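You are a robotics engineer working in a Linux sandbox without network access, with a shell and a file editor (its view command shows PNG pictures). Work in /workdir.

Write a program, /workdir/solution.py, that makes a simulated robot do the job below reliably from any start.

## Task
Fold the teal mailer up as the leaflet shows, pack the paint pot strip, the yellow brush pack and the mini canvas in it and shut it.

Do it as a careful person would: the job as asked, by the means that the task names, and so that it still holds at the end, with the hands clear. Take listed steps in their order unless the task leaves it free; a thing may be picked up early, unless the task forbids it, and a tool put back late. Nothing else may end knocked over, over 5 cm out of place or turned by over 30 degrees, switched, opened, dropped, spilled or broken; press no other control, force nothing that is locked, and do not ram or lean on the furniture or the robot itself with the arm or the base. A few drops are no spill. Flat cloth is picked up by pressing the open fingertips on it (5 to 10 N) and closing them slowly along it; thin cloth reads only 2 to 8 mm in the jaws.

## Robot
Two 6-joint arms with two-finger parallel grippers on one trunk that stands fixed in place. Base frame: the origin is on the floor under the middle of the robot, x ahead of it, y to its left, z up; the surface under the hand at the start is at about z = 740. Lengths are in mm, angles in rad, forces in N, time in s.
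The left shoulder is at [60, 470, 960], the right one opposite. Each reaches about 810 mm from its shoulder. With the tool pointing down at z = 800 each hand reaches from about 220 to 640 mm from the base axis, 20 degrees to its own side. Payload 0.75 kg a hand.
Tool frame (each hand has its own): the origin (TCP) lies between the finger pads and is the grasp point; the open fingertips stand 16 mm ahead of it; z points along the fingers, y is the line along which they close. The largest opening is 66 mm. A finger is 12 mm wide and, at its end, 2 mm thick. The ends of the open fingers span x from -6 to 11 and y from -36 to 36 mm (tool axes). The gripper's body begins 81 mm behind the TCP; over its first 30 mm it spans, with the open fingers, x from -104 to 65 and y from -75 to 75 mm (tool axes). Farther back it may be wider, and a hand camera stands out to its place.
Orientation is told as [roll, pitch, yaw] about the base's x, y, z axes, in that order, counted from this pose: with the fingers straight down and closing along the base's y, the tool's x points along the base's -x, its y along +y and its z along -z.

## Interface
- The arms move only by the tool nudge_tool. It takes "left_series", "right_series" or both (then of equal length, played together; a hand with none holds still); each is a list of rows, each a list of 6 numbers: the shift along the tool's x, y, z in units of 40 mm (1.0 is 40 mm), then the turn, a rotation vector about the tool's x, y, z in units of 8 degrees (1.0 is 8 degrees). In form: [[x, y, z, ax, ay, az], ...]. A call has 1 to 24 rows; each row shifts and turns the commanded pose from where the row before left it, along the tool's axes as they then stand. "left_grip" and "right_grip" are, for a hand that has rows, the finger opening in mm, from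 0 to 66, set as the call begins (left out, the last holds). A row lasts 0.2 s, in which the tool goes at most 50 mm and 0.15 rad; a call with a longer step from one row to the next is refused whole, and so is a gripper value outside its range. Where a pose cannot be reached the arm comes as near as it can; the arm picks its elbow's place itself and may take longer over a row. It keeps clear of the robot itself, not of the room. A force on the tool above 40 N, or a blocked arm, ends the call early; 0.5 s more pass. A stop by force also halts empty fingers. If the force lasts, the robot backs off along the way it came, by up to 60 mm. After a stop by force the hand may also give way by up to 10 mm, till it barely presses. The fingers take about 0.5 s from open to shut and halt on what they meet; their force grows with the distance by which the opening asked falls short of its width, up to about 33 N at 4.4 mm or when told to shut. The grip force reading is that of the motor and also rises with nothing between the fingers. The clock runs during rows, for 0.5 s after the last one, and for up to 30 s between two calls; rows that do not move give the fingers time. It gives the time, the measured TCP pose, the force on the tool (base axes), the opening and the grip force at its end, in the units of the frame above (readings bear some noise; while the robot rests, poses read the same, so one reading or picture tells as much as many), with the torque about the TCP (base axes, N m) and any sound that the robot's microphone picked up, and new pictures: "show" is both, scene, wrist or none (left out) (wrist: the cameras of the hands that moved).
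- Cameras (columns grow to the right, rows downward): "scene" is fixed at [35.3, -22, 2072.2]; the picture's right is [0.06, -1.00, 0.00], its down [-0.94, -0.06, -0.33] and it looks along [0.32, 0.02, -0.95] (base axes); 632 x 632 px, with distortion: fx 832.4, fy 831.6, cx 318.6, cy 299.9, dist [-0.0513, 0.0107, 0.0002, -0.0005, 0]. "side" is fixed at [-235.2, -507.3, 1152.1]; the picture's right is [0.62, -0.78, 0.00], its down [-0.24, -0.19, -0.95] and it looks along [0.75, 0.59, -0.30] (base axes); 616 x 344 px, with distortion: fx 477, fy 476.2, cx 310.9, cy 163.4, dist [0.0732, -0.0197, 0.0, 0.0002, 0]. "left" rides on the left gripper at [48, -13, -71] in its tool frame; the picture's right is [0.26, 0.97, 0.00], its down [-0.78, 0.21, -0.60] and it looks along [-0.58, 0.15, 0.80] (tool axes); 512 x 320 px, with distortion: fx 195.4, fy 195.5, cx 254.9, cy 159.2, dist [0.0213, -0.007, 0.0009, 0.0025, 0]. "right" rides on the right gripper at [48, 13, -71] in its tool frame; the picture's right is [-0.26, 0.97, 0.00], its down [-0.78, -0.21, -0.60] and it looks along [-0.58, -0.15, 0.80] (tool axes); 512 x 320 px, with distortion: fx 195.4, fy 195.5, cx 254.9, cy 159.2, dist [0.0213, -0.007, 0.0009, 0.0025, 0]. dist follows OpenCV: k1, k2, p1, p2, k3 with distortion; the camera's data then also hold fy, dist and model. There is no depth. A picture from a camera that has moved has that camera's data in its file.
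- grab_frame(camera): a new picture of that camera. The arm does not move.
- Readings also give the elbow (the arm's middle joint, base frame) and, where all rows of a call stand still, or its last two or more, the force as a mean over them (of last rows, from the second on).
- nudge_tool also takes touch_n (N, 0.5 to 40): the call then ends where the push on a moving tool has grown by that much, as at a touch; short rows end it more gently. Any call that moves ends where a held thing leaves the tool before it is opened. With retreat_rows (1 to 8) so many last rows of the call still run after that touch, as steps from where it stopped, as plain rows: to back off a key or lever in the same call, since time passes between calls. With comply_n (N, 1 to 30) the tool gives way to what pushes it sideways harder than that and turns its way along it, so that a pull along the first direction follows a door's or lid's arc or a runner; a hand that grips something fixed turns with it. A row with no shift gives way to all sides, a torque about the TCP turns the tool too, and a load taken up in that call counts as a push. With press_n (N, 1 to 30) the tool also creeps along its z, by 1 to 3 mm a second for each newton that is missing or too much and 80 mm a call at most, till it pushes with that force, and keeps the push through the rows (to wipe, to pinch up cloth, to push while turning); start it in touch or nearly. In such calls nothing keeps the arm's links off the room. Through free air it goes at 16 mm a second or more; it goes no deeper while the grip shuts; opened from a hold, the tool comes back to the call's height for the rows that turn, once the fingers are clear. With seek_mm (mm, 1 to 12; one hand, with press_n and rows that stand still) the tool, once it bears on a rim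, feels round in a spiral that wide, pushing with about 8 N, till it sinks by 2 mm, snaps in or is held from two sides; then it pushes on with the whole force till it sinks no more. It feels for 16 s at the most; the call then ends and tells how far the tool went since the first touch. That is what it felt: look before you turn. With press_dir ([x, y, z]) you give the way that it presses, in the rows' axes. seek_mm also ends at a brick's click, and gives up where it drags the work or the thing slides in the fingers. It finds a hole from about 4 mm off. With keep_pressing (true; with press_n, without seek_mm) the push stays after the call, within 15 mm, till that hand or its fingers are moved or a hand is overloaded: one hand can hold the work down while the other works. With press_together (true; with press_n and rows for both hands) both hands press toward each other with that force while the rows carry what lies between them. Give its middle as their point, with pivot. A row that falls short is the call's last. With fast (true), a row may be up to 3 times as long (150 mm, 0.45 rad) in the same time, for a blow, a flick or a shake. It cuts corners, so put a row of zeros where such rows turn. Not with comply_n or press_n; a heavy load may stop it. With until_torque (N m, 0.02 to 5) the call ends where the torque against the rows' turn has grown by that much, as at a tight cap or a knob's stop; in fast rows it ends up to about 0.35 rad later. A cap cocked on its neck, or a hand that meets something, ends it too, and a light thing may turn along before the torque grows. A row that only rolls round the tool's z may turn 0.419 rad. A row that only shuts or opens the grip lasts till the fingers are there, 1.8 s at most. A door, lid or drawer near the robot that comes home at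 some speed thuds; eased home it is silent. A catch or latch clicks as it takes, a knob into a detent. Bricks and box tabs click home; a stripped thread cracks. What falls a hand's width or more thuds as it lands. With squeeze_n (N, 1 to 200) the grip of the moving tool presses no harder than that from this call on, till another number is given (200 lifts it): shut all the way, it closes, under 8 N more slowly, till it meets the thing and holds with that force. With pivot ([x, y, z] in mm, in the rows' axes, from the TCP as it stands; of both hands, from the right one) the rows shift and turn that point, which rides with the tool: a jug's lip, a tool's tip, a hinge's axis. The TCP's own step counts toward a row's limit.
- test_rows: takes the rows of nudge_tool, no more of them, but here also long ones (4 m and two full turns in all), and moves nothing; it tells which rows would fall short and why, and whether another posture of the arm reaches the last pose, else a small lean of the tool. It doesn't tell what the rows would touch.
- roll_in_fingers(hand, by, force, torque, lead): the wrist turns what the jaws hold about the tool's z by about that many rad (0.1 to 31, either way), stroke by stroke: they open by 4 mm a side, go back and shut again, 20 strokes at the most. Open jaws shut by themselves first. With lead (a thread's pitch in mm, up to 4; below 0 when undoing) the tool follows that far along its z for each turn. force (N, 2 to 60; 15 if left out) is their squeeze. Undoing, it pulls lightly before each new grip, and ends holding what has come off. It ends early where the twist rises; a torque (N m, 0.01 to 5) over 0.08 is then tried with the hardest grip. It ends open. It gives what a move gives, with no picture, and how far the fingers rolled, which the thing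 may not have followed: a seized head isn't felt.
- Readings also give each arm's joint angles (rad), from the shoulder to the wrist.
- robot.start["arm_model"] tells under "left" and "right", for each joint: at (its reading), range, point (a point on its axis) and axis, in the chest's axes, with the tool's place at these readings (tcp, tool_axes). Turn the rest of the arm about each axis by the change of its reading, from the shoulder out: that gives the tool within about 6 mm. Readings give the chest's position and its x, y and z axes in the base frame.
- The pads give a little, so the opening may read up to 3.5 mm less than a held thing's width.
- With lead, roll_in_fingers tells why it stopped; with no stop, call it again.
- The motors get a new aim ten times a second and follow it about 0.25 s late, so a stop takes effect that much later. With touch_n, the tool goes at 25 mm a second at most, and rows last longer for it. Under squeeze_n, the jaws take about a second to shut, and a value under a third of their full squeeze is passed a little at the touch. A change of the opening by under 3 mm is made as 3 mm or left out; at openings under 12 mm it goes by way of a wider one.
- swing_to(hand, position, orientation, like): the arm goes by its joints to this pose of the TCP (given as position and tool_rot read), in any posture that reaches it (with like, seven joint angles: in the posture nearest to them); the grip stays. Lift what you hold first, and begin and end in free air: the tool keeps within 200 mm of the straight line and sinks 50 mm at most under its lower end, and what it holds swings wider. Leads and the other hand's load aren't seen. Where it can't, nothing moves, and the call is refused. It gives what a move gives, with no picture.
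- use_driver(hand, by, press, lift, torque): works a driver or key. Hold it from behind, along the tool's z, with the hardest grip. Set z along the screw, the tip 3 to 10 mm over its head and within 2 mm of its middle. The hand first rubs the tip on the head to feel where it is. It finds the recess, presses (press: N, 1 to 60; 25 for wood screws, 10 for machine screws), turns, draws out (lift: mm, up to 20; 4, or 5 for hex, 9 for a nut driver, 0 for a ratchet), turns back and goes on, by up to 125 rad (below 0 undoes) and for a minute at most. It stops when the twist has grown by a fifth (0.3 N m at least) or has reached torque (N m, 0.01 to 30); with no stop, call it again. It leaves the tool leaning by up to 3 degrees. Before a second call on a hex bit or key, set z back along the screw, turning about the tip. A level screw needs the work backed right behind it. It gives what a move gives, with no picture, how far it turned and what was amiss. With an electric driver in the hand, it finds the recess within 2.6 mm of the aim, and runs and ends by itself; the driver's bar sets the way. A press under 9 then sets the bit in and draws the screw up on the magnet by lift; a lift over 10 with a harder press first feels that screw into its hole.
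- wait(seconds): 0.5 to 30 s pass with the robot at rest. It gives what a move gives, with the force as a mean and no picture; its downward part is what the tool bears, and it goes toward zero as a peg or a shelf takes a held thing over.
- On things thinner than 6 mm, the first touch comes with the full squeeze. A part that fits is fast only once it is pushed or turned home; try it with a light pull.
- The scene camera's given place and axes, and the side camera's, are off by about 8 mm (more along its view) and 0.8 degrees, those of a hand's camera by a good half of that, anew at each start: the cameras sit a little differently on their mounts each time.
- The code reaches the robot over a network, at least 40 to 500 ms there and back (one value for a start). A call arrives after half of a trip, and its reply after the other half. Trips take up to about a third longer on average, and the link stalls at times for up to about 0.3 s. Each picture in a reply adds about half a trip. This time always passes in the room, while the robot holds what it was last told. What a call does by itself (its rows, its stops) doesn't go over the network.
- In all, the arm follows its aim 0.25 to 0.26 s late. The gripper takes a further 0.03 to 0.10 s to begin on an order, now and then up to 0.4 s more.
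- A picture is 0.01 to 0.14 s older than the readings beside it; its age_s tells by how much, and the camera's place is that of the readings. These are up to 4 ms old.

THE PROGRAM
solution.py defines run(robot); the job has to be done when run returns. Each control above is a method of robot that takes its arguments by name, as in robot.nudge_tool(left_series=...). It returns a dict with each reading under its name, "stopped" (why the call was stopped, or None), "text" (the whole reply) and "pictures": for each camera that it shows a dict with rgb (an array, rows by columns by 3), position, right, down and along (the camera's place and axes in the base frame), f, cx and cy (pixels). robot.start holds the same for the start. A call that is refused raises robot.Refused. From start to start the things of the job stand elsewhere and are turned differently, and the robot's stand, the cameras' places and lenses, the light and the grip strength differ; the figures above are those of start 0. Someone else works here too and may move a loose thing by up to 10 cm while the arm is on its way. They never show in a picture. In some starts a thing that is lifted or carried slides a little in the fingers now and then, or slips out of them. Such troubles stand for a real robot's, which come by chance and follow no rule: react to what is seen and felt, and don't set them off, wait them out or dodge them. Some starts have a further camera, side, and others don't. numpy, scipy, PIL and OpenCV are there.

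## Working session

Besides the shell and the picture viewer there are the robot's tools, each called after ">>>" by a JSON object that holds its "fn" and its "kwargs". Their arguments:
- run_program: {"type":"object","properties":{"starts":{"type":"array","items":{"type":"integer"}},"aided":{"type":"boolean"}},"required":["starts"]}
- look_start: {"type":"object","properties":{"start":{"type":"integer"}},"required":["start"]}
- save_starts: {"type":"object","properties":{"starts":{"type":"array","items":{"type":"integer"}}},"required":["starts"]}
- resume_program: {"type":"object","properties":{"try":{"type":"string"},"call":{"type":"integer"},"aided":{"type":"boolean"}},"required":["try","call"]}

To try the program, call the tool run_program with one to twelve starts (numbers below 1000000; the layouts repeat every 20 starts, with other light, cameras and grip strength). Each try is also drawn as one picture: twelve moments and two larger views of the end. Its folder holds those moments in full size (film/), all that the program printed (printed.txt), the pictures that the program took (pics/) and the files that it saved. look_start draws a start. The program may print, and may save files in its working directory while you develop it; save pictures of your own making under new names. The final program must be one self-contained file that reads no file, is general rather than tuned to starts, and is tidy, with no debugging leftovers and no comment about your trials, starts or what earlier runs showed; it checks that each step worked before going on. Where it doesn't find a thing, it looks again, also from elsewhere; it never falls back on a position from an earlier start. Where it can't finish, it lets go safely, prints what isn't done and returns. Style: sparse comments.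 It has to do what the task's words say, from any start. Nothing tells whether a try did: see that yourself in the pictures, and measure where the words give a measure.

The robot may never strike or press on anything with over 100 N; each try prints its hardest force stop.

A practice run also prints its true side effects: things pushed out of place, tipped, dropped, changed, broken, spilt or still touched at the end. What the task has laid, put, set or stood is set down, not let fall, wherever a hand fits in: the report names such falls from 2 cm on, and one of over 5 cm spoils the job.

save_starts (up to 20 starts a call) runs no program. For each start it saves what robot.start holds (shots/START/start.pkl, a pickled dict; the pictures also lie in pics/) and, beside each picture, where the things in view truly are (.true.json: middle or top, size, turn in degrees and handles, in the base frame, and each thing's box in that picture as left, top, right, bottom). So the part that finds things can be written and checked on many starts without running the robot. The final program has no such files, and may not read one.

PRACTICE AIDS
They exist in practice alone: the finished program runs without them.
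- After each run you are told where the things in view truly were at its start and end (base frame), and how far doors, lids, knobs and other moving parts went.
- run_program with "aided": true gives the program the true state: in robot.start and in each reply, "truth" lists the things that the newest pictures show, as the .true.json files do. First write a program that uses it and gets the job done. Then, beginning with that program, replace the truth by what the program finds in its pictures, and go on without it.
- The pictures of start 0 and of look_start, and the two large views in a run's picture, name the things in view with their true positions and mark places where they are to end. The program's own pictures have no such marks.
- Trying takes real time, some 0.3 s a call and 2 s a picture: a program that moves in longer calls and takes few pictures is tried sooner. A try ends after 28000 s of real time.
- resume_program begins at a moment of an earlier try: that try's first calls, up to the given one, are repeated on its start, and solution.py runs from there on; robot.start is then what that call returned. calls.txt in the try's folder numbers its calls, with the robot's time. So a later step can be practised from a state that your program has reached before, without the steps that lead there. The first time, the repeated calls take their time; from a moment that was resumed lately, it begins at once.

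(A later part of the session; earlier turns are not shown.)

```bash
cd /workdir; cat src/f_pack.py src/g_lid.py src/h_job.py
```

```text
BEDS = {STRIP: (24, CARD), BRUSHES: (-12, CARD), CANVAS: (5, CARD + 17)}
SIDE_SPOTS = {STRIP: 450, BRUSHES: 500, CANVAS: 320}


def item_outline(name, place):
    corners = np.array([(1, 1), (1, -1), (-1, -1), (-1, 1)]) * SIZES[name][:2] / 2
    return along_polygon(corners, 5)[0] @ rz(place[2])[:2, :2].T + place[:2]


def in_the_way(name, place):
    x, y = np.abs(item_outline(name, place)).T
    return np.any((y < 340) & (x < 680) | (y < 405) & (x > 330) & (x < 500))


def lean_in_tray(u):
    """The hand leans toward the robot so that its body clears the upright lid."""
    return np.interp(u, [-12, 5, 24], [-7, -16, -26])


def above(grasp):
    """The pose from which the hand's camera sees the whole of an item."""
    return grasp.backed(88).shifted(30 * grasp.R[:, 0])


class Packer(Folder):
    """Finds the items, puts them out of the way and later into the tray."""

    def __init__(self, robot):
        super().__init__(robot)
        self.items, self.packed = {}, set()

    def in_tray(self, place):
        u, v, _ = self.local(vec(*place[:2], 0))
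        return self.angles['back wall'] > 45 and abs(u) < 62 and abs(v) < 104

    def well_packed(self, name, place):
        u, v = np.array([self.local(vec(*p, 0))[:2] for p in item_outline(name, place)]).T
        return np.abs(v).max() < 85 and np.abs(u).max() < 52 and (name == CANVAS or abs(u.mean() - BEDS[name][0]) < 13)

    def travel(self, arm, pose, **args):
        """Once the lid stands, the way leads along a lane at the hand's own side of the tray."""
        def in_lane(pose):
            short = max(0, 300 - arm.side * self.local(pose.p)[1]) * (self.angles['back wall'] > 45)
            return pose.shifted(rz(self.place[2])[:, 1] * arm.side * short)

        return self.reach({arm: arm.route(in_lane(arm.goal), in_lane(pose), pose)}, tolerance=2.5, **args)

    def grasp_at(self, name, place, axes):
        R = rz(place[2]) @ axes
        level = BEDS[name][1] if self.in_tray(place) else 0
        height = 5 + 6 * abs(R[2, 0]) + abs(R[2, 1]) * SIZES[name][1] / 2
        return Pose((*place[:2], TABLE + level + height), R)

    def plan_grasp(self, arm, name, place):
        """Tool axes in the item's frame: as upright as the reach allows, the hand's body away from the leaflet."""
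        if self.in_tray(place):
            spin = (place[2] - self.place[2] + 90 * arm.side + 90) % 180 - 90 - 90 * arm.side
            R = rz(self.place[2]) @ tool(lean_in_tray(self.local(vec(*place[:2], 0))[0]), 0, spin)
            return rz(-place[2]) @ R, 0
        options = []
        for flip, along, across in itertools.product((0, 180), range(-36, 37, 4), range(-18, 19, 3)):
            axes = rz(flip) @ tool(along, across)
            grasp = self.grasp_at(name, place, axes)
            farthest = max((grasp.p + grasp.R @ p)[0] for p in ((-106, 0, -116), (0, 75, -97), (0, -75, -97)))
            options.append((abs(along) + 4 * abs(across) + 0.3 * max(0, farthest - 600) + 3 * grasp.R[1, 0] * -arm.side,
                            len(options), axes, along, grasp))
        for _, _, axes, along, grasp in sorted(options):
            if arm.reaches(grasp) and arm.reaches(above(grasp)):
                return axes, along
        raise Failed('the %s is out of reach' % name)

    def spot(self, arm, name, place, reach, least=0.3):
        """Looks for an item near a place with the hand's camera."""
        level = TABLE + (BEDS[name][1] if self.in_tray(place) else 0)
        score, seen = find_item(self.look(arm.name), name, place, reach, level)
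        if score < least:
            raise Failed('the %s is not where it was' % name)
        seen[2] = place[2] + (seen[2] - place[2] + 90) % 180 - 90
        return seen

    def take(self, name, place):
        """Picks an item up. Returns the arm, and its lean along the item."""
        arm = self.left if (name == STRIP if self.in_tray(place) else place[1] > self.place[1]) else self.right
        width, height = SIZES[name][1:]
        for _ in range(4):
            axes, along = self.plan_grasp(arm, name, place)
            self.travel(arm, above(self.grasp_at(name, place, axes)), grip={arm: 66})
            before, place = place, self.spot(arm, name, place, 132)
            if norm(place - before) > 20:
                continue
            grasp = self.grasp_at(name, place, axes)
            self.reach({arm: grasp.backed(height + 12)})
            before, place = place, self.spot(arm, name, place, 132, least=0.15)
            if norm(place - before) < 12:
                break
            self.move({arm: above(grasp)}, free=True)
        else:
            raise Failed('the %s does not lie still' % name)
        self.move({arm: arm.goal}, grip={arm: min(66, width + (13 if self.in_tray(place) else 20))})
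        self.move({arm: grasp}, step=6)
        if arm.pose().p[2] > grasp.p[2] + 5:
            raise Failed('a finger has landed on the %s' % name)
        self.move({arm: arm.goal}, grip={arm: 0}, squeeze_n=12 if name == CANVAS else 20, hold=6)
        self.check_held(arm, name)
        self.move({arm: grasp.backed(90 if self.in_tray(place) else 34)}, step=12, free=True, loosely=0)
        self.check_held(arm, name)
        return arm, along

    def check_held(self, arm, name):
        if not -9 < arm.width - SIZES[name][1] < 4:
            raise Failed('the %s is not between the fingers' % name)

    def slid(self, arm, name, along):
        """How far a long item has slid along the tool's x, by the hand's camera."""
        view, now = self.look(arm.name), arm.pose()
        axes = now.R @ tool(along).T
        view.c = axes.T @ (view.c - now.p) + vec(0, 0, TABLE + 5 + 6 * abs(cos_sin(along)[1]))
        view.R = axes.T @ view.R
        score, place = find_item(view, name, (0, 0), 45, yaws=(0, 180))
        return axes[:, 0] * place[0] * (score > 0.2 and abs(place[0]) > 6)

    def set_down(self, arm, name, pose):
        self.move({arm: [pose.backed(8), pose.pushing(-3 * UP)]}, step=7, hold=2, loosely=0)
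        self.move({arm: arm.pose()}, grip={arm: min(66, SIZES[name][1] + 11)}, squeeze_n=200, hold=3)
        self.move({arm: pose.backed(75)}, step=12, free=True)
        self.move({arm: above(pose)}, grip={arm: 66}, free=True, hold=2)

    def put_aside(self, name):
        """Moves an item to a free spot beside the room that the folding needs."""
        self.items[name] = self.locate(name)
        arm, along = self.take(name, self.items[name])
        others = np.concatenate([item_outline(other, place) for other, place in self.items.items() if other != name])
        spots = [vec(x, y * arm.side, yaw) for y in (450, 500) for x in range(290, 620, 15) for yaw in (0, 180)]
        for spot in sorted(spots, key=lambda p: abs(p[0] - SIDE_SPOTS[name]) + 3 * abs(p[1])):
            pose = self.grasp_at(name, spot, tool(along))
            gap = np.linalg.norm(item_outline(name, spot)[:, None] - others, axis=2).min()
            if gap > 32 and not in_the_way(name, spot) and arm.reaches(pose) and arm.reaches(above(pose)):
                break
        else:
            raise Failed('there is no room for the %s' % name)
        self.travel(arm, pose.shifted(30 * UP), step=18, loosely=0)
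        self.check_held(arm, name)
        self.set_down(arm, name, pose)
        self.items[name] = self.spot(arm, name, spot, 60)

    def pack(self, name):
        place = self.locate(name)
        if self.in_tray(place) and self.well_packed(name, place):
            return self.packed.add(name)
        arm, along = self.take(name, place)
        u, level = BEDS[name]
        spin = -90 * arm.side
        bed = vec(*on_table(self.place, vec(u, 0, 0))[:2], self.place[2] + spin)
        pose = self.grasp_at(name, bed, rz(-spin) @ tool(lean_in_tray(u), 0, spin) @ DOWN @ tool(along))
        self.travel(arm, pose.backed(95), step=18, loosely=0)
        self.check_held(arm, name)
        if name != CANVAS:
            pose = pose.shifted(-self.slid(arm, name, along))
        self.reach({arm: pose.backed(70)}, loosely=0)
        self.set_down(arm, name, pose)
        try:
            if self.well_packed(name, self.spot(arm, name, bed, 60, least=0.25)):
                self.packed.add(name)
        finally:
            self.travel(arm, self.ready(arm))


def on_lid(name, u, v, lid=0, flap=0):
    return on_panel(name, {'back wall': 90, 'lid': lid, name: lid if name == 'lid' else flap}, u, v)


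class Closer(Packer):
    """Creases the lid's flaps and shuts it."""

    def crease_tuck_flap(self):
        arm = self.left

        def path(t):
            p, M = on_lid('tuck flap', 262, 58, np.interp(t, [0, 40], [0, -4]), t)
            return p, M @ ry(90) @ hand(arm, 0, 66, 90), -4 * UP * np.clip(t / 30, 0, 1)

        self.move({arm: arm.route(self.at((-20, 220, 260), hand(arm, 0, 50, 60)))}, grip={arm: 44}, free=True)
        self.clasp(self.right, v=28, z=30, lean=8)
        begin = min(self.angles['tuck flap'], 50)
        start = self.at(*path(begin)).pushing()
        self.reach({arm: arm.route(start.backed(85))}, tolerance=3)
        self.reach({arm: start}, step=12)
        self.pinch(arm, 'the tuck flap')
        self.expect({'tuck flap': 64})
        self.sweep(arm, path, [begin, 55, 85, 115], most=0)
        self.pause(4)
        self.ease(arm, path, [115, 69])
        self.move({arm: arm.goal}, grip={arm: 30}, hold=2)
        self.move({arm: [arm.goal.backed(80), arm.goal.backed(130)]}, step=15, free=True)
        self.unclasp(self.right)

    def crease_wing(self, arm):
        name = arm.name + ' lid wing'

        def path(t):
            R = hand(arm, np.interp(t, [20, 100], [8, -15]), np.interp(t, [40, 100], [50, 58]), -90)
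            p, M = on_lid(name, 176, arm.side * np.interp(t, [30, 80], [131, 128]),
                          np.interp(t, [0, 30, 80, 140], [0, 5, 1, -3]), max(t, 0))
            return p + touching(-M[:, 2], R) - vec(min(t, 0), 0, 0), R, np.zeros(3)

        self.clasp(self.other(arm), v=28, z=30, lean=8)
        start = self.at(*path(-20))
        self.reach({arm: arm.route(start.backed(50).shifted(30 * UP)) + [start]}, grip={arm: 0}, tolerance=3)
        self.expect({name: 93})
        self.sweep(arm, path, [-20, 10, 35, 65, 100, 130, 150, 164], 2, most=7, step=6)
        self.pause(4)
        self.ease(arm, path, [164, 72], step=10)
        self.move({arm: arm.goal.backed(70)}, free=True)
        self.unclasp(self.other(arm))

    def pin(self, arm):
        """Holds the tray down by the top of a side wall."""
        R = hand(arm, 0, 48, 0)
        top = lambda z, force=0: self.at((15, 99.5 * arm.side, z), R, -force * UP)
        self.reach({arm: arm.route(self.at((15, 170 * arm.side, 130), R)) + [top(76)]}, grip={arm: 0})
        self.move({arm: [top(65, 5), top(64, 18)]}, step=4, hold=2)

    def unpin(self, arm):
        light = arm.goal.pushing()
        self.move({arm: [light, light.backed(12)]}, step=5, hold=0)
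        self.move({arm: light.backed(90)}, free=True)

    def lower_lid(self):
        """A fingertip on the lid's top edge leads it down, so that its crease takes a set."""
        arm = self.left

        def path(t):
            p, M = on_lid('lid', 240.2, -10, t)
            return (p + vec(np.interp(t, [0, 60], [-1, 5]), 0, 3), hand(arm, 0, np.interp(t, [0, 70], [45, 30]), 0),
                    -M[:, 0] * np.interp(t, [0, 15, 30, 50, 80], [13, 13, 6, 3, 0]))

        self.move({arm: arm.route(self.at((-70, 180, 240), hand(arm, 0, 20, -60)))}, grip={arm: 0}, free=True)
        self.pin(self.right)
        begin = self.angles['lid'] - 1
        p, R, force = path(begin)
        self.reach({arm: arm.route(self.at(p + vec(-10, 50, 45), R)) + [self.at(p + 16 * UP, R)]}, tolerance=2)
        self.move({arm: [self.at(p + 2 * UP, R, -3 * UP), self.at(p, R, force)]}, step=4)
        self.expect({'lid': 52})
        self.sweep(arm, path, [begin] + [t for t in (12, 26, 45, 65, 84) if t > begin + 4], 3, most=6, step=4)
        self.pause(5)
        self.ease(arm, path, [84, 42], step=8)
        self.move({arm: arm.goal.shifted(30 * UP)}, free=True)
        self.unpin(self.right)

    def shut_lid(self):
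        """The open jaws take the lid's edge in their crook: one finger bends the tuck flap in, the other presses down."""
        arm, keys = self.left, range(5)
        R = hand(arm, -38, 0, -90)
        upper = 16.5 * jaw(R, UP)

        def path(t):
            p, M = on_lid('tuck flap', 240.2 + np.interp(t, [1, 4], [32, 25]), -30,
                          np.interp(t, keys, [50, 55, 56, 67, 78]), np.interp(t, keys, [35, 88, 121, 122, 115]))
            return (p - 2 * M[:, 2] + upper,
                    M[:, 2] * np.interp(t, [0.5, 2, 4], [0, 4, 3]) - UP * np.interp(t, [2, 4], [0, 3]))

        self.move({arm: arm.route(self.at((-90, 150, 190), hand(arm, -30, 5, -90)))}, grip={arm: 33}, free=True)
        self.pin(self.right)
        p = path(0)[0]
        self.reach({arm: arm.route(self.at(p + vec(-15, 0, 25), R)) + [self.at(p, R)]}, tolerance=3)
        extra = np.zeros(3)
        for first, last in ((0, 1), (1, 2), (2, 2), (2, 3), (3, 4)):
            legs = [path(t) for t in np.linspace(first, last, 6)[1:]]
            self.move(self.braced(arm, [self.at(p, R, force + extra) for p, force in legs]), step=10)
            extra = np.clip(extra + (path(last)[0] - self.tips(arm)) * (0.45, 0.2, 0.3), -7, 7)
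        self.expect({'lid': 90, 'tuck flap': 88})
        R = hand(arm, -8, 0, -90)
        ahead = jaw(R, vec(1, 0, 0))
        self.move(self.braced(arm, [self.at(path(4)[0] + upper - 16.5 * ahead + vec(-6, 0, 1), R, -3 * UP)]), step=5)
        on_top = lambda z, force=0: self.at(vec(-38, -30, z) - 22 * ahead, R, -force * UP)
        self.move({arm: on_top(80, 3)}, grip={arm: 44}, step=5)
        self.move({arm: on_top(63, 8)}, step=4, hold=2)
        self.move({arm: on_top(62, 18)}, step=5, hold=12)
        self.move({arm: [on_top(66), on_top(100), self.at((-110, 40, 170), R)]}, step=8)
        self.unpin(self.right)


class Job(Closer):
    def __init__(self, robot):
        super().__init__(robot)
        self.done = []

    def steps(self):
        """Each step: what it achieves, how it is done, and how to tell that it has worked."""
        a = self.angles
        for name in SIZES:
            yield ('making room at the ' + name, partial(self.put_aside, name),
                   lambda name=name: not in_the_way(name, self.items[name]))
        yield 'placing the blank', partial(self.slide, BLANK_PLACE), lambda: not self.astray(BLANK_PLACE, 18, 5)
        yield 'raising the wing', self.raise_wing, lambda: a['left lid wing'] > 28
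        yield 'the back wall', self.fold_back_wall, lambda: a['back wall'] > 79
        yield 'placing the blank again', partial(self.slide, BOX_PLACE), lambda: not self.astray(BOX_PLACE, 14, 4)
        yield 'creasing the front wall', self.crease_front_wall, lambda: a['front wall'] > 15
        yield 'the front wall', self.fold_front_wall, lambda: a['front wall'] > 79
        for arm in (self.right, self.left):
            yield ('the %s ears' % arm.name, partial(self.fold_ears, arm),
                   lambda arm=arm: min(a[arm.name + ' front ear'], a[arm.name + ' back ear']) >= EAR_IN)
        for arm in self.arms:
            yield 'the %s side wall' % arm.name, partial(self.fold_side_wall, arm), partial(self.wall_locked, arm)
        for name in SIZES:
            yield 'packing the ' + name, partial(self.pack, name), lambda name=name: name in self.packed
        yield 'the tuck flap', self.crease_tuck_flap, lambda: a['tuck flap'] > 48
        for arm in self.arms:
            yield ('the %s wing of the lid' % arm.name, partial(self.crease_wing, arm),
                   lambda arm=arm: a[arm.name + ' lid wing'] > 80)
        yield 'lowering the lid', self.lower_lid, lambda: a['lid'] > 42
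        yield 'shutting the lid', self.shut_lid, lambda: a['lid'] > 85

    def wall_locked(self, arm):
        if self.angles[arm.name + ' outer wall'] < 80:
            return False
        held = {**wall_angles(arm.name, WALL_STATES[-1]), arm.name + ' front ear': 90, arm.name + ' back ear': 90}
        if arm is self.right:
            held.update({'front wall': 90, 'back wall': 90})
        self.angles.update(held)
        self.loose -= set(held)
        return True

    def attempt(self, what, action):
        try:
            action()
        except (Failed, self.robot.Refused) as trouble:
            print('Trouble with %s: %s' % (what, trouble))
            self.let_go()
        self.survey()

    def work(self):
        if self.place is None:
            self.calibrate()
            self.items = {name: self.locate(name) for name in SIZES}
        for what, action, worked in self.steps():
            for tries in range(6):
                if what in self.done or worked():
                    break
                if tries == 5:
                    raise Failed('%s did not work' % what)
                self.attempt(what, action)
            self.done.append(what)


def run(robot):
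    job = Job(robot)
    try:
        job.work()
    except (Failed, robot.Refused) as trouble:
        job.let_go()
        print('Gave up: %s. Not done: %s.' % (trouble, ', '.join(s[0] for s in job.steps() if s[0] not in job.done)))
```

```bash
cd /workdir; cat src/b_1mailer.py src/b_2items.py src/c_job.py
```

```text
HINGES = [name for name, panel in PANELS.items() if panel.parent]
PANEL_EDGES = {name: [np.c_[a, np.zeros(len(a))] for a in along_polygon(panel.outline, 5)]
               for name, panel in PANELS.items()}


def faces(view, place, angles):
    """For each panel the turn and shift that take its outline to the face that the camera sees."""
    M, out = rz(place[2]), {}
    for name, (R, t) in folded(angles).items():
        R, t = M @ R, vec(place[0], place[1], TABLE) + M @ t
        out[name] = R, t + R[:, 2] * CARD * ((view.c - t) @ R[:, 2] > 0)
    return out


def silhouette(view, place, angles):
    mask = np.zeros(view.card.shape, np.uint8)
    for name, (R, t) in faces(view, place, angles).items():
        corners = PANELS[name].corners @ R[:, :2].T + t
        if view.depth(corners).min() > 20:
            cv2.fillPoly(mask, [np.int32(np.clip(view.project(corners), -9000, 9000) * 16)], 1, shift=4)
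    return mask


def overlap(views, place, angles):
    """Teal area within the model's silhouette, less the area of backdrop within it, in square mm."""
    return sum(view.card[silhouette(view, place, angles) > 0].sum() * view.mm_per_pixel(place) ** 2 for view in views)


def search_mailer(view, place, angles, reach, spread):
    """Coarse place of the part-folded mailer, by matching its silhouette."""
    res, pad, z = 5.0, 68, TABLE + 20
    n = int(reach / res)
    card = np.nan_to_num(view.from_above(view.card, place, (n + pad) * res, res, z))
    best = 0, place
    for yaw in place[2] + np.arange(-spread, spread + 1, 3):
        shape = view.from_above(np.float32(silhouette(view, vec(*place[:2], yaw), angles)), place, pad * res, res, z)
        match = cv2.matchTemplate(card, np.nan_to_num(shape), cv2.TM_CCORR)
        i, j = np.unravel_index(match.argmax(), match.shape)
        if match[i, j] > best[0]:
            best = match[i, j], vec(place[0] + (i - n) * res, place[1] + (j - n) * res, yaw)
    return best[1]


def silhouette_edges(view, place, angles, radius):
    """For each panel: those of its points that lie on the silhouette, where they are seen, and the normals there."""
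    mask = np.float32(cv2.morphologyEx(silhouette(view, place, angles), cv2.MORPH_CLOSE, np.ones((5, 5))))
    found = {}
    for name, (R, t) in faces(view, place, angles).items():
        points, ways = PANEL_EDGES[name]
        at, normal = edge_normals(view, points @ R.T + t, ways @ R.T)
        behind, ahead = sample(mask, np.stack([at - 2.5 * normal, at + 2.5 * normal]))
        normal *= np.sign(np.nan_to_num(behind - ahead))[:, None]
        good, target = card_edges(view, at, normal, max(3, round(radius / view.mm_per_pixel(place))))
        good &= (np.abs(behind - ahead) > 0.9) & (view.depth(points @ R.T + t) > 20)
        if good.any():
            found[name] = points[good], target[good], normal[good]
    return found


def search_angles(views, place, angles, choices):
    """Tries each group's other angles, and takes them where the silhouette then fits clearly better."""
    def score(trial):
        return overlap(views, place, trial) - 4 * sum(abs(trial[name] - angles[name]) for name in HINGES)

    best, top = angles, score(angles)
    for group in choices + choices[:2]:
        for choice in group:
            trial = {**best, **choice}
            gain = score(trial) - top
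            if gain > 200:
                best, top = trial, top + gain
    return best


def fit_mailer(views, place, angles, loose, radii=(14, 9, 6, 4)):
    """Place and hinge angles that fit the silhouette's edges, and the number of edge points that agree."""
    mean = np.r_[place, [angles[name] for name in HINGES]]
    sigma = np.r_[20, 20, 10, [5 if name in loose else 0.7 for name in HINGES]]
    z, agreeing = np.zeros(len(mean)), 0

    def state(z):
        x = mean + z * sigma
        return x[:3], dict(zip(HINGES, x[3:]))

    def errors(z):
        out = [z]
        for view, found in zip(views, edges):
            frames = faces(view, *state(z))
            if found:
                points = np.concatenate([e[0] @ frames[name][0].T + frames[name][1] for name, e in found.items()])
                target, normal = (np.concatenate([e[k] for e in found.values()]) for k in (1, 2))
                e = np.sum((view.project(points) - target) * normal, 1) * view.mm_per_pixel(place) / 1.5
                out.append(e / (1 + e * e / (radius / 4) ** 2) ** 0.35)
        return np.concatenate(out)

    for radius in radii:
        edges = [silhouette_edges(view, *state(z), radius) for view in views]
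        fit = least_squares(errors, z, method='lm', xtol=1e-2, ftol=1e-3, max_nfev=200)
        z, agreeing = fit.x, np.sum(np.abs(fit.fun[len(z):]) < 1)
    return state(z) + (agreeing,)


STRIP, BRUSHES, CANVAS = 'paint pot strip', 'yellow brush pack', 'mini canvas'
SIZES = {STRIP: (154, 24, 19), BRUSHES: (155, 28, 16), CANVAS: (76, 51, 16)}
SURE = {STRIP: 0.4, BRUSHES: 0.35, CANVAS: 0.5}


def ramp(x, low, high):
    return np.clip((x - low) / (high - low), 0, 1)


def colour_maps(view, middle, half, res, z):
    """How white, yellow, red, blue or bare each spot on the level z looks, judged against the table around it."""
    features = colour_features(np.nan_to_num(view.from_above(view.rgb, middle, half, res, z)))
    overall, green_over_blue = view.table, features[..., 0] + features[..., 1]
    bare = np.float32(np.all(np.abs(features - overall) < (0.28, 0.14, 0.6), 2))[..., None]
    small = cv2.resize(np.dstack([features * bare, bare]), None, fx=res / 15, fy=res / 15, interpolation=cv2.INTER_AREA)
    small = cv2.resize(cv2.GaussianBlur(small, (0, 0), 4), bare.shape[:2])
    warm, green, light = (features - (small[..., :3] + 0.01 * overall) / (small[..., 3:] + 0.01)).transpose(2, 0, 1)
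    lit, dim = ramp(light, -1.1, -0.7), ramp(light, -1.7, -1.3)
    teal = ramp(np.minimum(green - 0.3, green_over_blue + 0.2), 0, 0.2)
    maps = {'white': lit * ramp(-warm, 0.1, 0.25) * ramp(warm, -1.0, -0.7) * (1 - teal),
            'yellow': lit * ramp(warm + 0.3 * np.minimum(light + 0.2, 0), 0.2, 0.5) * ramp(green, -0.45, -0.3),
            'red': dim * ramp(-green, 0.25, 0.5), 'blue': dim * ramp(-green_over_blue, 0, 0.15) * ramp(-warm, 0.6, 0.9)}
    maps['bare'] = np.maximum(teal, lit * (1 - ramp(np.abs(warm), 0.1, 0.25)))
    maps['coloured'] = 1 + 2 * np.max([teal, 1 - dim, ramp(warm + 0.35 * np.minimum(light, 0), 0.05, 0.3)], 0)
    maps['x edge'], maps['y edge'] = sharp_edges(view, middle, half, res, z)
    return {name: np.float32(m) for name, m in maps.items()}


def sharp_edges(view, middle, half, res, z):
    """The gradient of the blue channel, scaled to about 1 on the crest of any sharp edge."""
    blue = view.from_above(np.log(view.rgb[..., 2] + 10), middle, half, res, z)
    blur = max(res * 0.7, view.mm_per_pixel(middle) * 0.5)
    fine = cv2.GaussianBlur(blue, (0, 0), blur / res)
    rise = np.nan_to_num(np.gradient(fine)) * (blur + view.mm_per_pixel(middle)) / res
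    crest = cv2.dilate(np.hypot(*rise), np.ones((int(4 / res) * 2 + 1,) * 2))
    return rise / np.maximum(crest, 0.06)


def item_pattern(name, yaw, res, side):
    """Weights for the colour maps. The item's flank, which shows as a band toward side, counts for nothing."""
    length, width, _ = SIZES[name]
    n = int((length / 2 + 22) / res)
    x, y = np.mgrid[-n:n + 1, -n:n + 1] * res
    c, s = cos_sin(yaw)

    def beyond(shift):
        u, v = (x - shift[0]) * c + (y - shift[1]) * s, (y - shift[1]) * c - (x - shift[0]) * s
        if name == STRIP:
            return np.hypot(np.minimum(np.abs(u % 26 - 13), 13) + np.maximum(np.abs(u) - 78, 0), v) - 12
        return np.maximum(np.abs(u) - length / 2, np.abs(v) - width / 2)

    within = lambda d: ramp(-d, -res / 2, res / 2)
    top, whole = beyond((0, 0)), np.min([beyond(side * k) for k in (0, 0.5, 1)], 0)
    inside, around = within(top), within(whole - 7) - within(whole)
    if name == CANVAS:
        rim, core = np.gradient(inside), within(top + 3)
        rim /= np.hypot(*rim).sum() / 2
        return {'x edge': rim[0], 'y edge': rim[1], 'coloured': -core / core.sum()}
    if name == STRIP:
        pot = lambda u: within(np.hypot(x - u * c, y - u * s) - 7)
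        pattern = {'white': inside - sum(pot(u) for u in (-39, -13, 13, 39, 65)) - around, 'bare': -inside / 2,
                   'yellow': 1.5 * pot(-39), 'red': 3 * pot(-13), 'blue': 3 * pot(13)}
    else:
        pattern = {'yellow': inside - around, 'bare': around / 4 - inside}
    total = sum(np.maximum(p, 0).sum() for p in pattern.values())
    return {colour: p / total for colour, p in pattern.items()}


def match_item(view, name, middle, reach, res, yaws, level):
    length, _, height = SIZES[name]
    n = int(reach / res)
    maps = colour_maps(view, middle, (n + int((length / 2 + 22) / res)) * res, res, level + height)
    side = (view.c[:2] - middle[:2]) * height / (view.c[2] - level)
    best = -9, None
    for yaw in yaws:
        match = sum(cv2.matchTemplate(maps[colour], np.float32(weights), cv2.TM_CCORR)
                    for colour, weights in item_pattern(name, yaw, res, side).items())
        i, j = np.unravel_index(match.argmax(), match.shape)
        if match[i, j] > best[0]:
            best = match[i, j], vec(middle[0] + (i - n) * res, middle[1] + (j - n) * res, yaw)
    return best


def find_item(view, name, middle, reach, level=TABLE, yaws=None):
    """Score and place (x, y, yaw) of the best match for an item that lies on the given level."""
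    yaws = np.arange(0, 360 if name == STRIP else 180, 5) if yaws is None else yaws
    _, place = match_item(view, name, vec(*middle[:2]), reach, 3.0, yaws, level)
    return match_item(view, name, place[:2], 9, 1.0, place[2] + np.arange(-5, 5.1, 1), level)


WALL_STATES = [(0, 0, 0), (12, 8, 8), (25, 20, 12), (40, 40, 30), (52, 58, 51), (65, 65, 65), (78, 75, 85),
               (90, 81, 98)]
RANGES = {'back wall': (0, 110), 'front wall': (0, 110), 'lid': (0, 90), 'tuck flap': (0, 90),
          **{side + ' lid wing': (0, 100) for side in SIDES.values()},
          **{side + end + ' ear': (-50, 90) for side in SIDES.values() for end in (' front', ' back')}}
LOOKOUTS = [(300, 380, 0), (480, 380, 0), (380, 280, 90), (430, 300, -70)]


def tool(lean_u=0, lean_v=0, spin=0):
    """Tool axes: the hand leans toward +u and +v by these angles, and is spun about its fingers."""
    return expm(np.radians(vec(-lean_v, lean_u, 0))) @ rz(spin) @ DOWN


def hand(arm, lean_u=0, lean_out=0, spin=0):
    """The same, mirrored for the right hand."""
    return tool(lean_u, lean_out * arm.side, spin * arm.side)


def wall_angles(side, state):
    return {side + ' ' + part: angle for part, angle in zip(('outer wall', 'wall top', 'inner wall'), state)}


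class Eyes(Rig):
    """Knows where the mailer is (place: x, y, yaw) and how far each of its creases is folded (angles)."""

    def __init__(self, robot):
        super().__init__(robot)
        self.scene_fix = np.zeros(6)
        self.place = None
        self.angles = dict.fromkeys(HINGES, 0.0)
        self.loose = set()

    def view_of(self, name, picture):
        if name == 'scene':
            view = View(picture, picture['position'], camera_axes(picture))
            view.nudge(self.scene_fix)
        else:
            arm = self.left if name == 'left' else self.right
            view = View(picture, *arm.camera_pose(arm.joints_of(picture)))
        for arm in self.arms:
            if arm.name != name:
                view.hide(arm.balls())
        return view

    def look(self, name):
        return self.view_of(name, self.call('grab_frame', camera=name)['pictures'][name])

    def at(self, p, R, force=(0, 0, 0)):
        """A pose that is given in the mailer's frame."""
        M = rz(self.place[2])
        return Pose(on_table(self.place, vec(*p)), M @ R, M @ vec(*force))

    def local(self, p):
        return rz(-self.place[2]) @ (p - vec(*self.place[:2], TABLE))

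    def tips(self, arm):
        return self.local(arm.pose().p)

    def parked(self, arm):
        return Pose((130, 190 * arm.side, 1000), hand(arm, spin=-70))

    def ready(self, arm):
        return Pose((self.place[0] - 70, self.place[1] + 300 * arm.side, TABLE + 170), hand(arm, 0, 22, -75))

    def calibrate(self):
        """Finds both arms' errors, the scene camera's and the blank's place from views of the blank."""
        stations = [(330, 170, 940, 0, 10, -20), (400, 130, 860, -20, 0, 20), (330, 150, 830, 10, 45, -70),
                    (430, 170, 850, 0, 20, -125), (340, 120, 820, 0, 0, -60), (340, 130, 820, -20, 0, 15),
                    (400, 140, 840, 15, 50, -20), (330, 130, 850, 20, 15, -100)]
        for arm in self.arms:
            self.swing(arm, self.parked(arm))
        for _ in range(3):
            before = self.sight_from_scene()
            self.place = before[1][3]
            sights = []
            for x, y, z, *turns in stations:
                poses = {arm: Pose((x, y * arm.side, z), hand(arm, *turns)) for arm in self.arms}
                pictures = self.move(poses, step=35, free=True, hold=2, show='wrist')['pictures']
                for arm in self.arms:
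                    sight = sight_blank(self.view_of(arm.name, pictures[arm.name]), self.place)
                    if sight is not None:
                        sights.append((arm, arm.joints_of(pictures[arm.name]), sight))
                self.solve_calibration(before, sights)
            self.move({arm: [arm.goal.shifted((0, 40 * arm.side, 100)), self.parked(arm)] for arm in self.arms},
                      step=35, free=True)
            after = self.sight_from_scene()
            still = norm(after[1][3] - self.place) < 9
            if still and min(sum(sight[0] is arm for sight in sights) for arm in self.arms) > 4:
                return
        raise Failed('the hand cameras could not be matched to the blank')

    def sight_from_scene(self):
        for _ in range(3):
            picture = self.call('grab_frame', camera='scene')['pictures']['scene']
            sight = sight_blank(self.view_of('scene', picture), vec(320, 0, 0), half=500, spread=66)
            if sight is not None:
                return (picture['position'], camera_axes(picture)), sight
        raise Failed('no flat mailer in sight')

    def solve_calibration(self, scene, sights):
        sigma = np.r_[CAL_SIGMA, CAL_SIGMA, [10.0] * 3, np.radians([0.8] * 3), 100, 100, 20]
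        mean = np.r_[np.zeros(36), self.place]
        (c, R), scene_sight = scene

        def errors(z):
            x = mean + z * sigma
            cal = {self.left: x[:15], self.right: x[15:30]}
            out = [sight_error(sight, *arm.camera_pose(q, cal[arm]), x[36:]) for arm, q, sight in sights]
            out = [e / (1 + e @ e / 40) ** 0.25 for e in out]
            return np.concatenate([z, sight_error(scene_sight, c + x[30:33], expm(x[33:36]) @ R, x[36:])] + out)

        now = np.r_[self.left.cal, self.right.cal, self.scene_fix, self.place]
        x = mean + least_squares(errors, (now - mean) / sigma, method='lm', xtol=1e-4, ftol=1e-4).x * sigma
        self.left.cal, self.right.cal, self.scene_fix, self.place = x[:15], x[15:30], x[30:36], x[36:]
        for arm in self.arms:
            arm.goal = arm.pose(arm.aim)

    def expect(self, angles):
        self.angles.update(angles)
        self.loose.update(angles)

    def survey(self):
        """With both hands out of the way: the mailer's place and angles, from all three cameras."""
        for lift in (0, 50, 100):
            self.move({arm: arm.route(self.ready(arm).shifted(UP * lift)) for arm in self.arms}, step=35, free=True)
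            views = [self.look(name) for name in ('scene', 'left', 'right')]
            found = search_mailer(views[0], self.place, self.angles, 200, 45)
            starts = [found] if norm(found - self.place) < 12 else [found, self.place]
            fits = [self.fit_from(views, place) for place in starts]
            place, angles, agreeing = max(fits, key=lambda fit: overlap(views, *fit[:2]))
            if agreeing > 120:
                self.place = place
                self.angles.update({name: angles[name] for name in self.loose})
                return
        raise Failed('the mailer is not to be seen')

    def fit_from(self, views, place):
        choices = [[{name: angle} for angle in range(low, high + 1, 10)]
                   for name, (low, high) in RANGES.items() if name in self.loose]
        choices += [[wall_angles(side, state) for state in WALL_STATES]
                    for side in SIDES.values() if side + ' outer wall' in self.loose]
        place = fit_mailer(views, place, self.angles, self.loose, (14, 8))[0]
        return fit_mailer(views, place, search_angles(views, place, self.angles, choices), self.loose)

    def glance(self):
        """Follows a small shift of the mailer while the hands stay at work."""
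        place, _, agreeing = fit_mailer([self.look('scene')], self.place, self.angles, self.loose)
        if agreeing > 80:
            self.place = place

    def locate(self, name):
        """An item's place (x, y, yaw), by the scene camera or else by those of the hands."""
        best = 0, None
        for lookout in [None] + LOOKOUTS:
            if lookout:
                x, y, spin = lookout
                poses = {arm: Pose((x, y * arm.side, 1000), hand(arm, spin=spin)) for arm in self.arms}
                self.move({arm: arm.route(poses[arm]) for arm in self.arms}, step=35, free=True)
            for camera in ('scene', 'left', 'right') if lookout else ('scene',):
                view = self.look(camera)
                best = max([best] + [find_item(view, name, (480, y), 300) for y in (300, -300)], key=lambda m: m[0])
            if best[0] > SURE[name]:
                break
        if best[0] < SURE[name] / 2:
            raise Failed('the %s is not to be seen' % name)
        return best[1]
```

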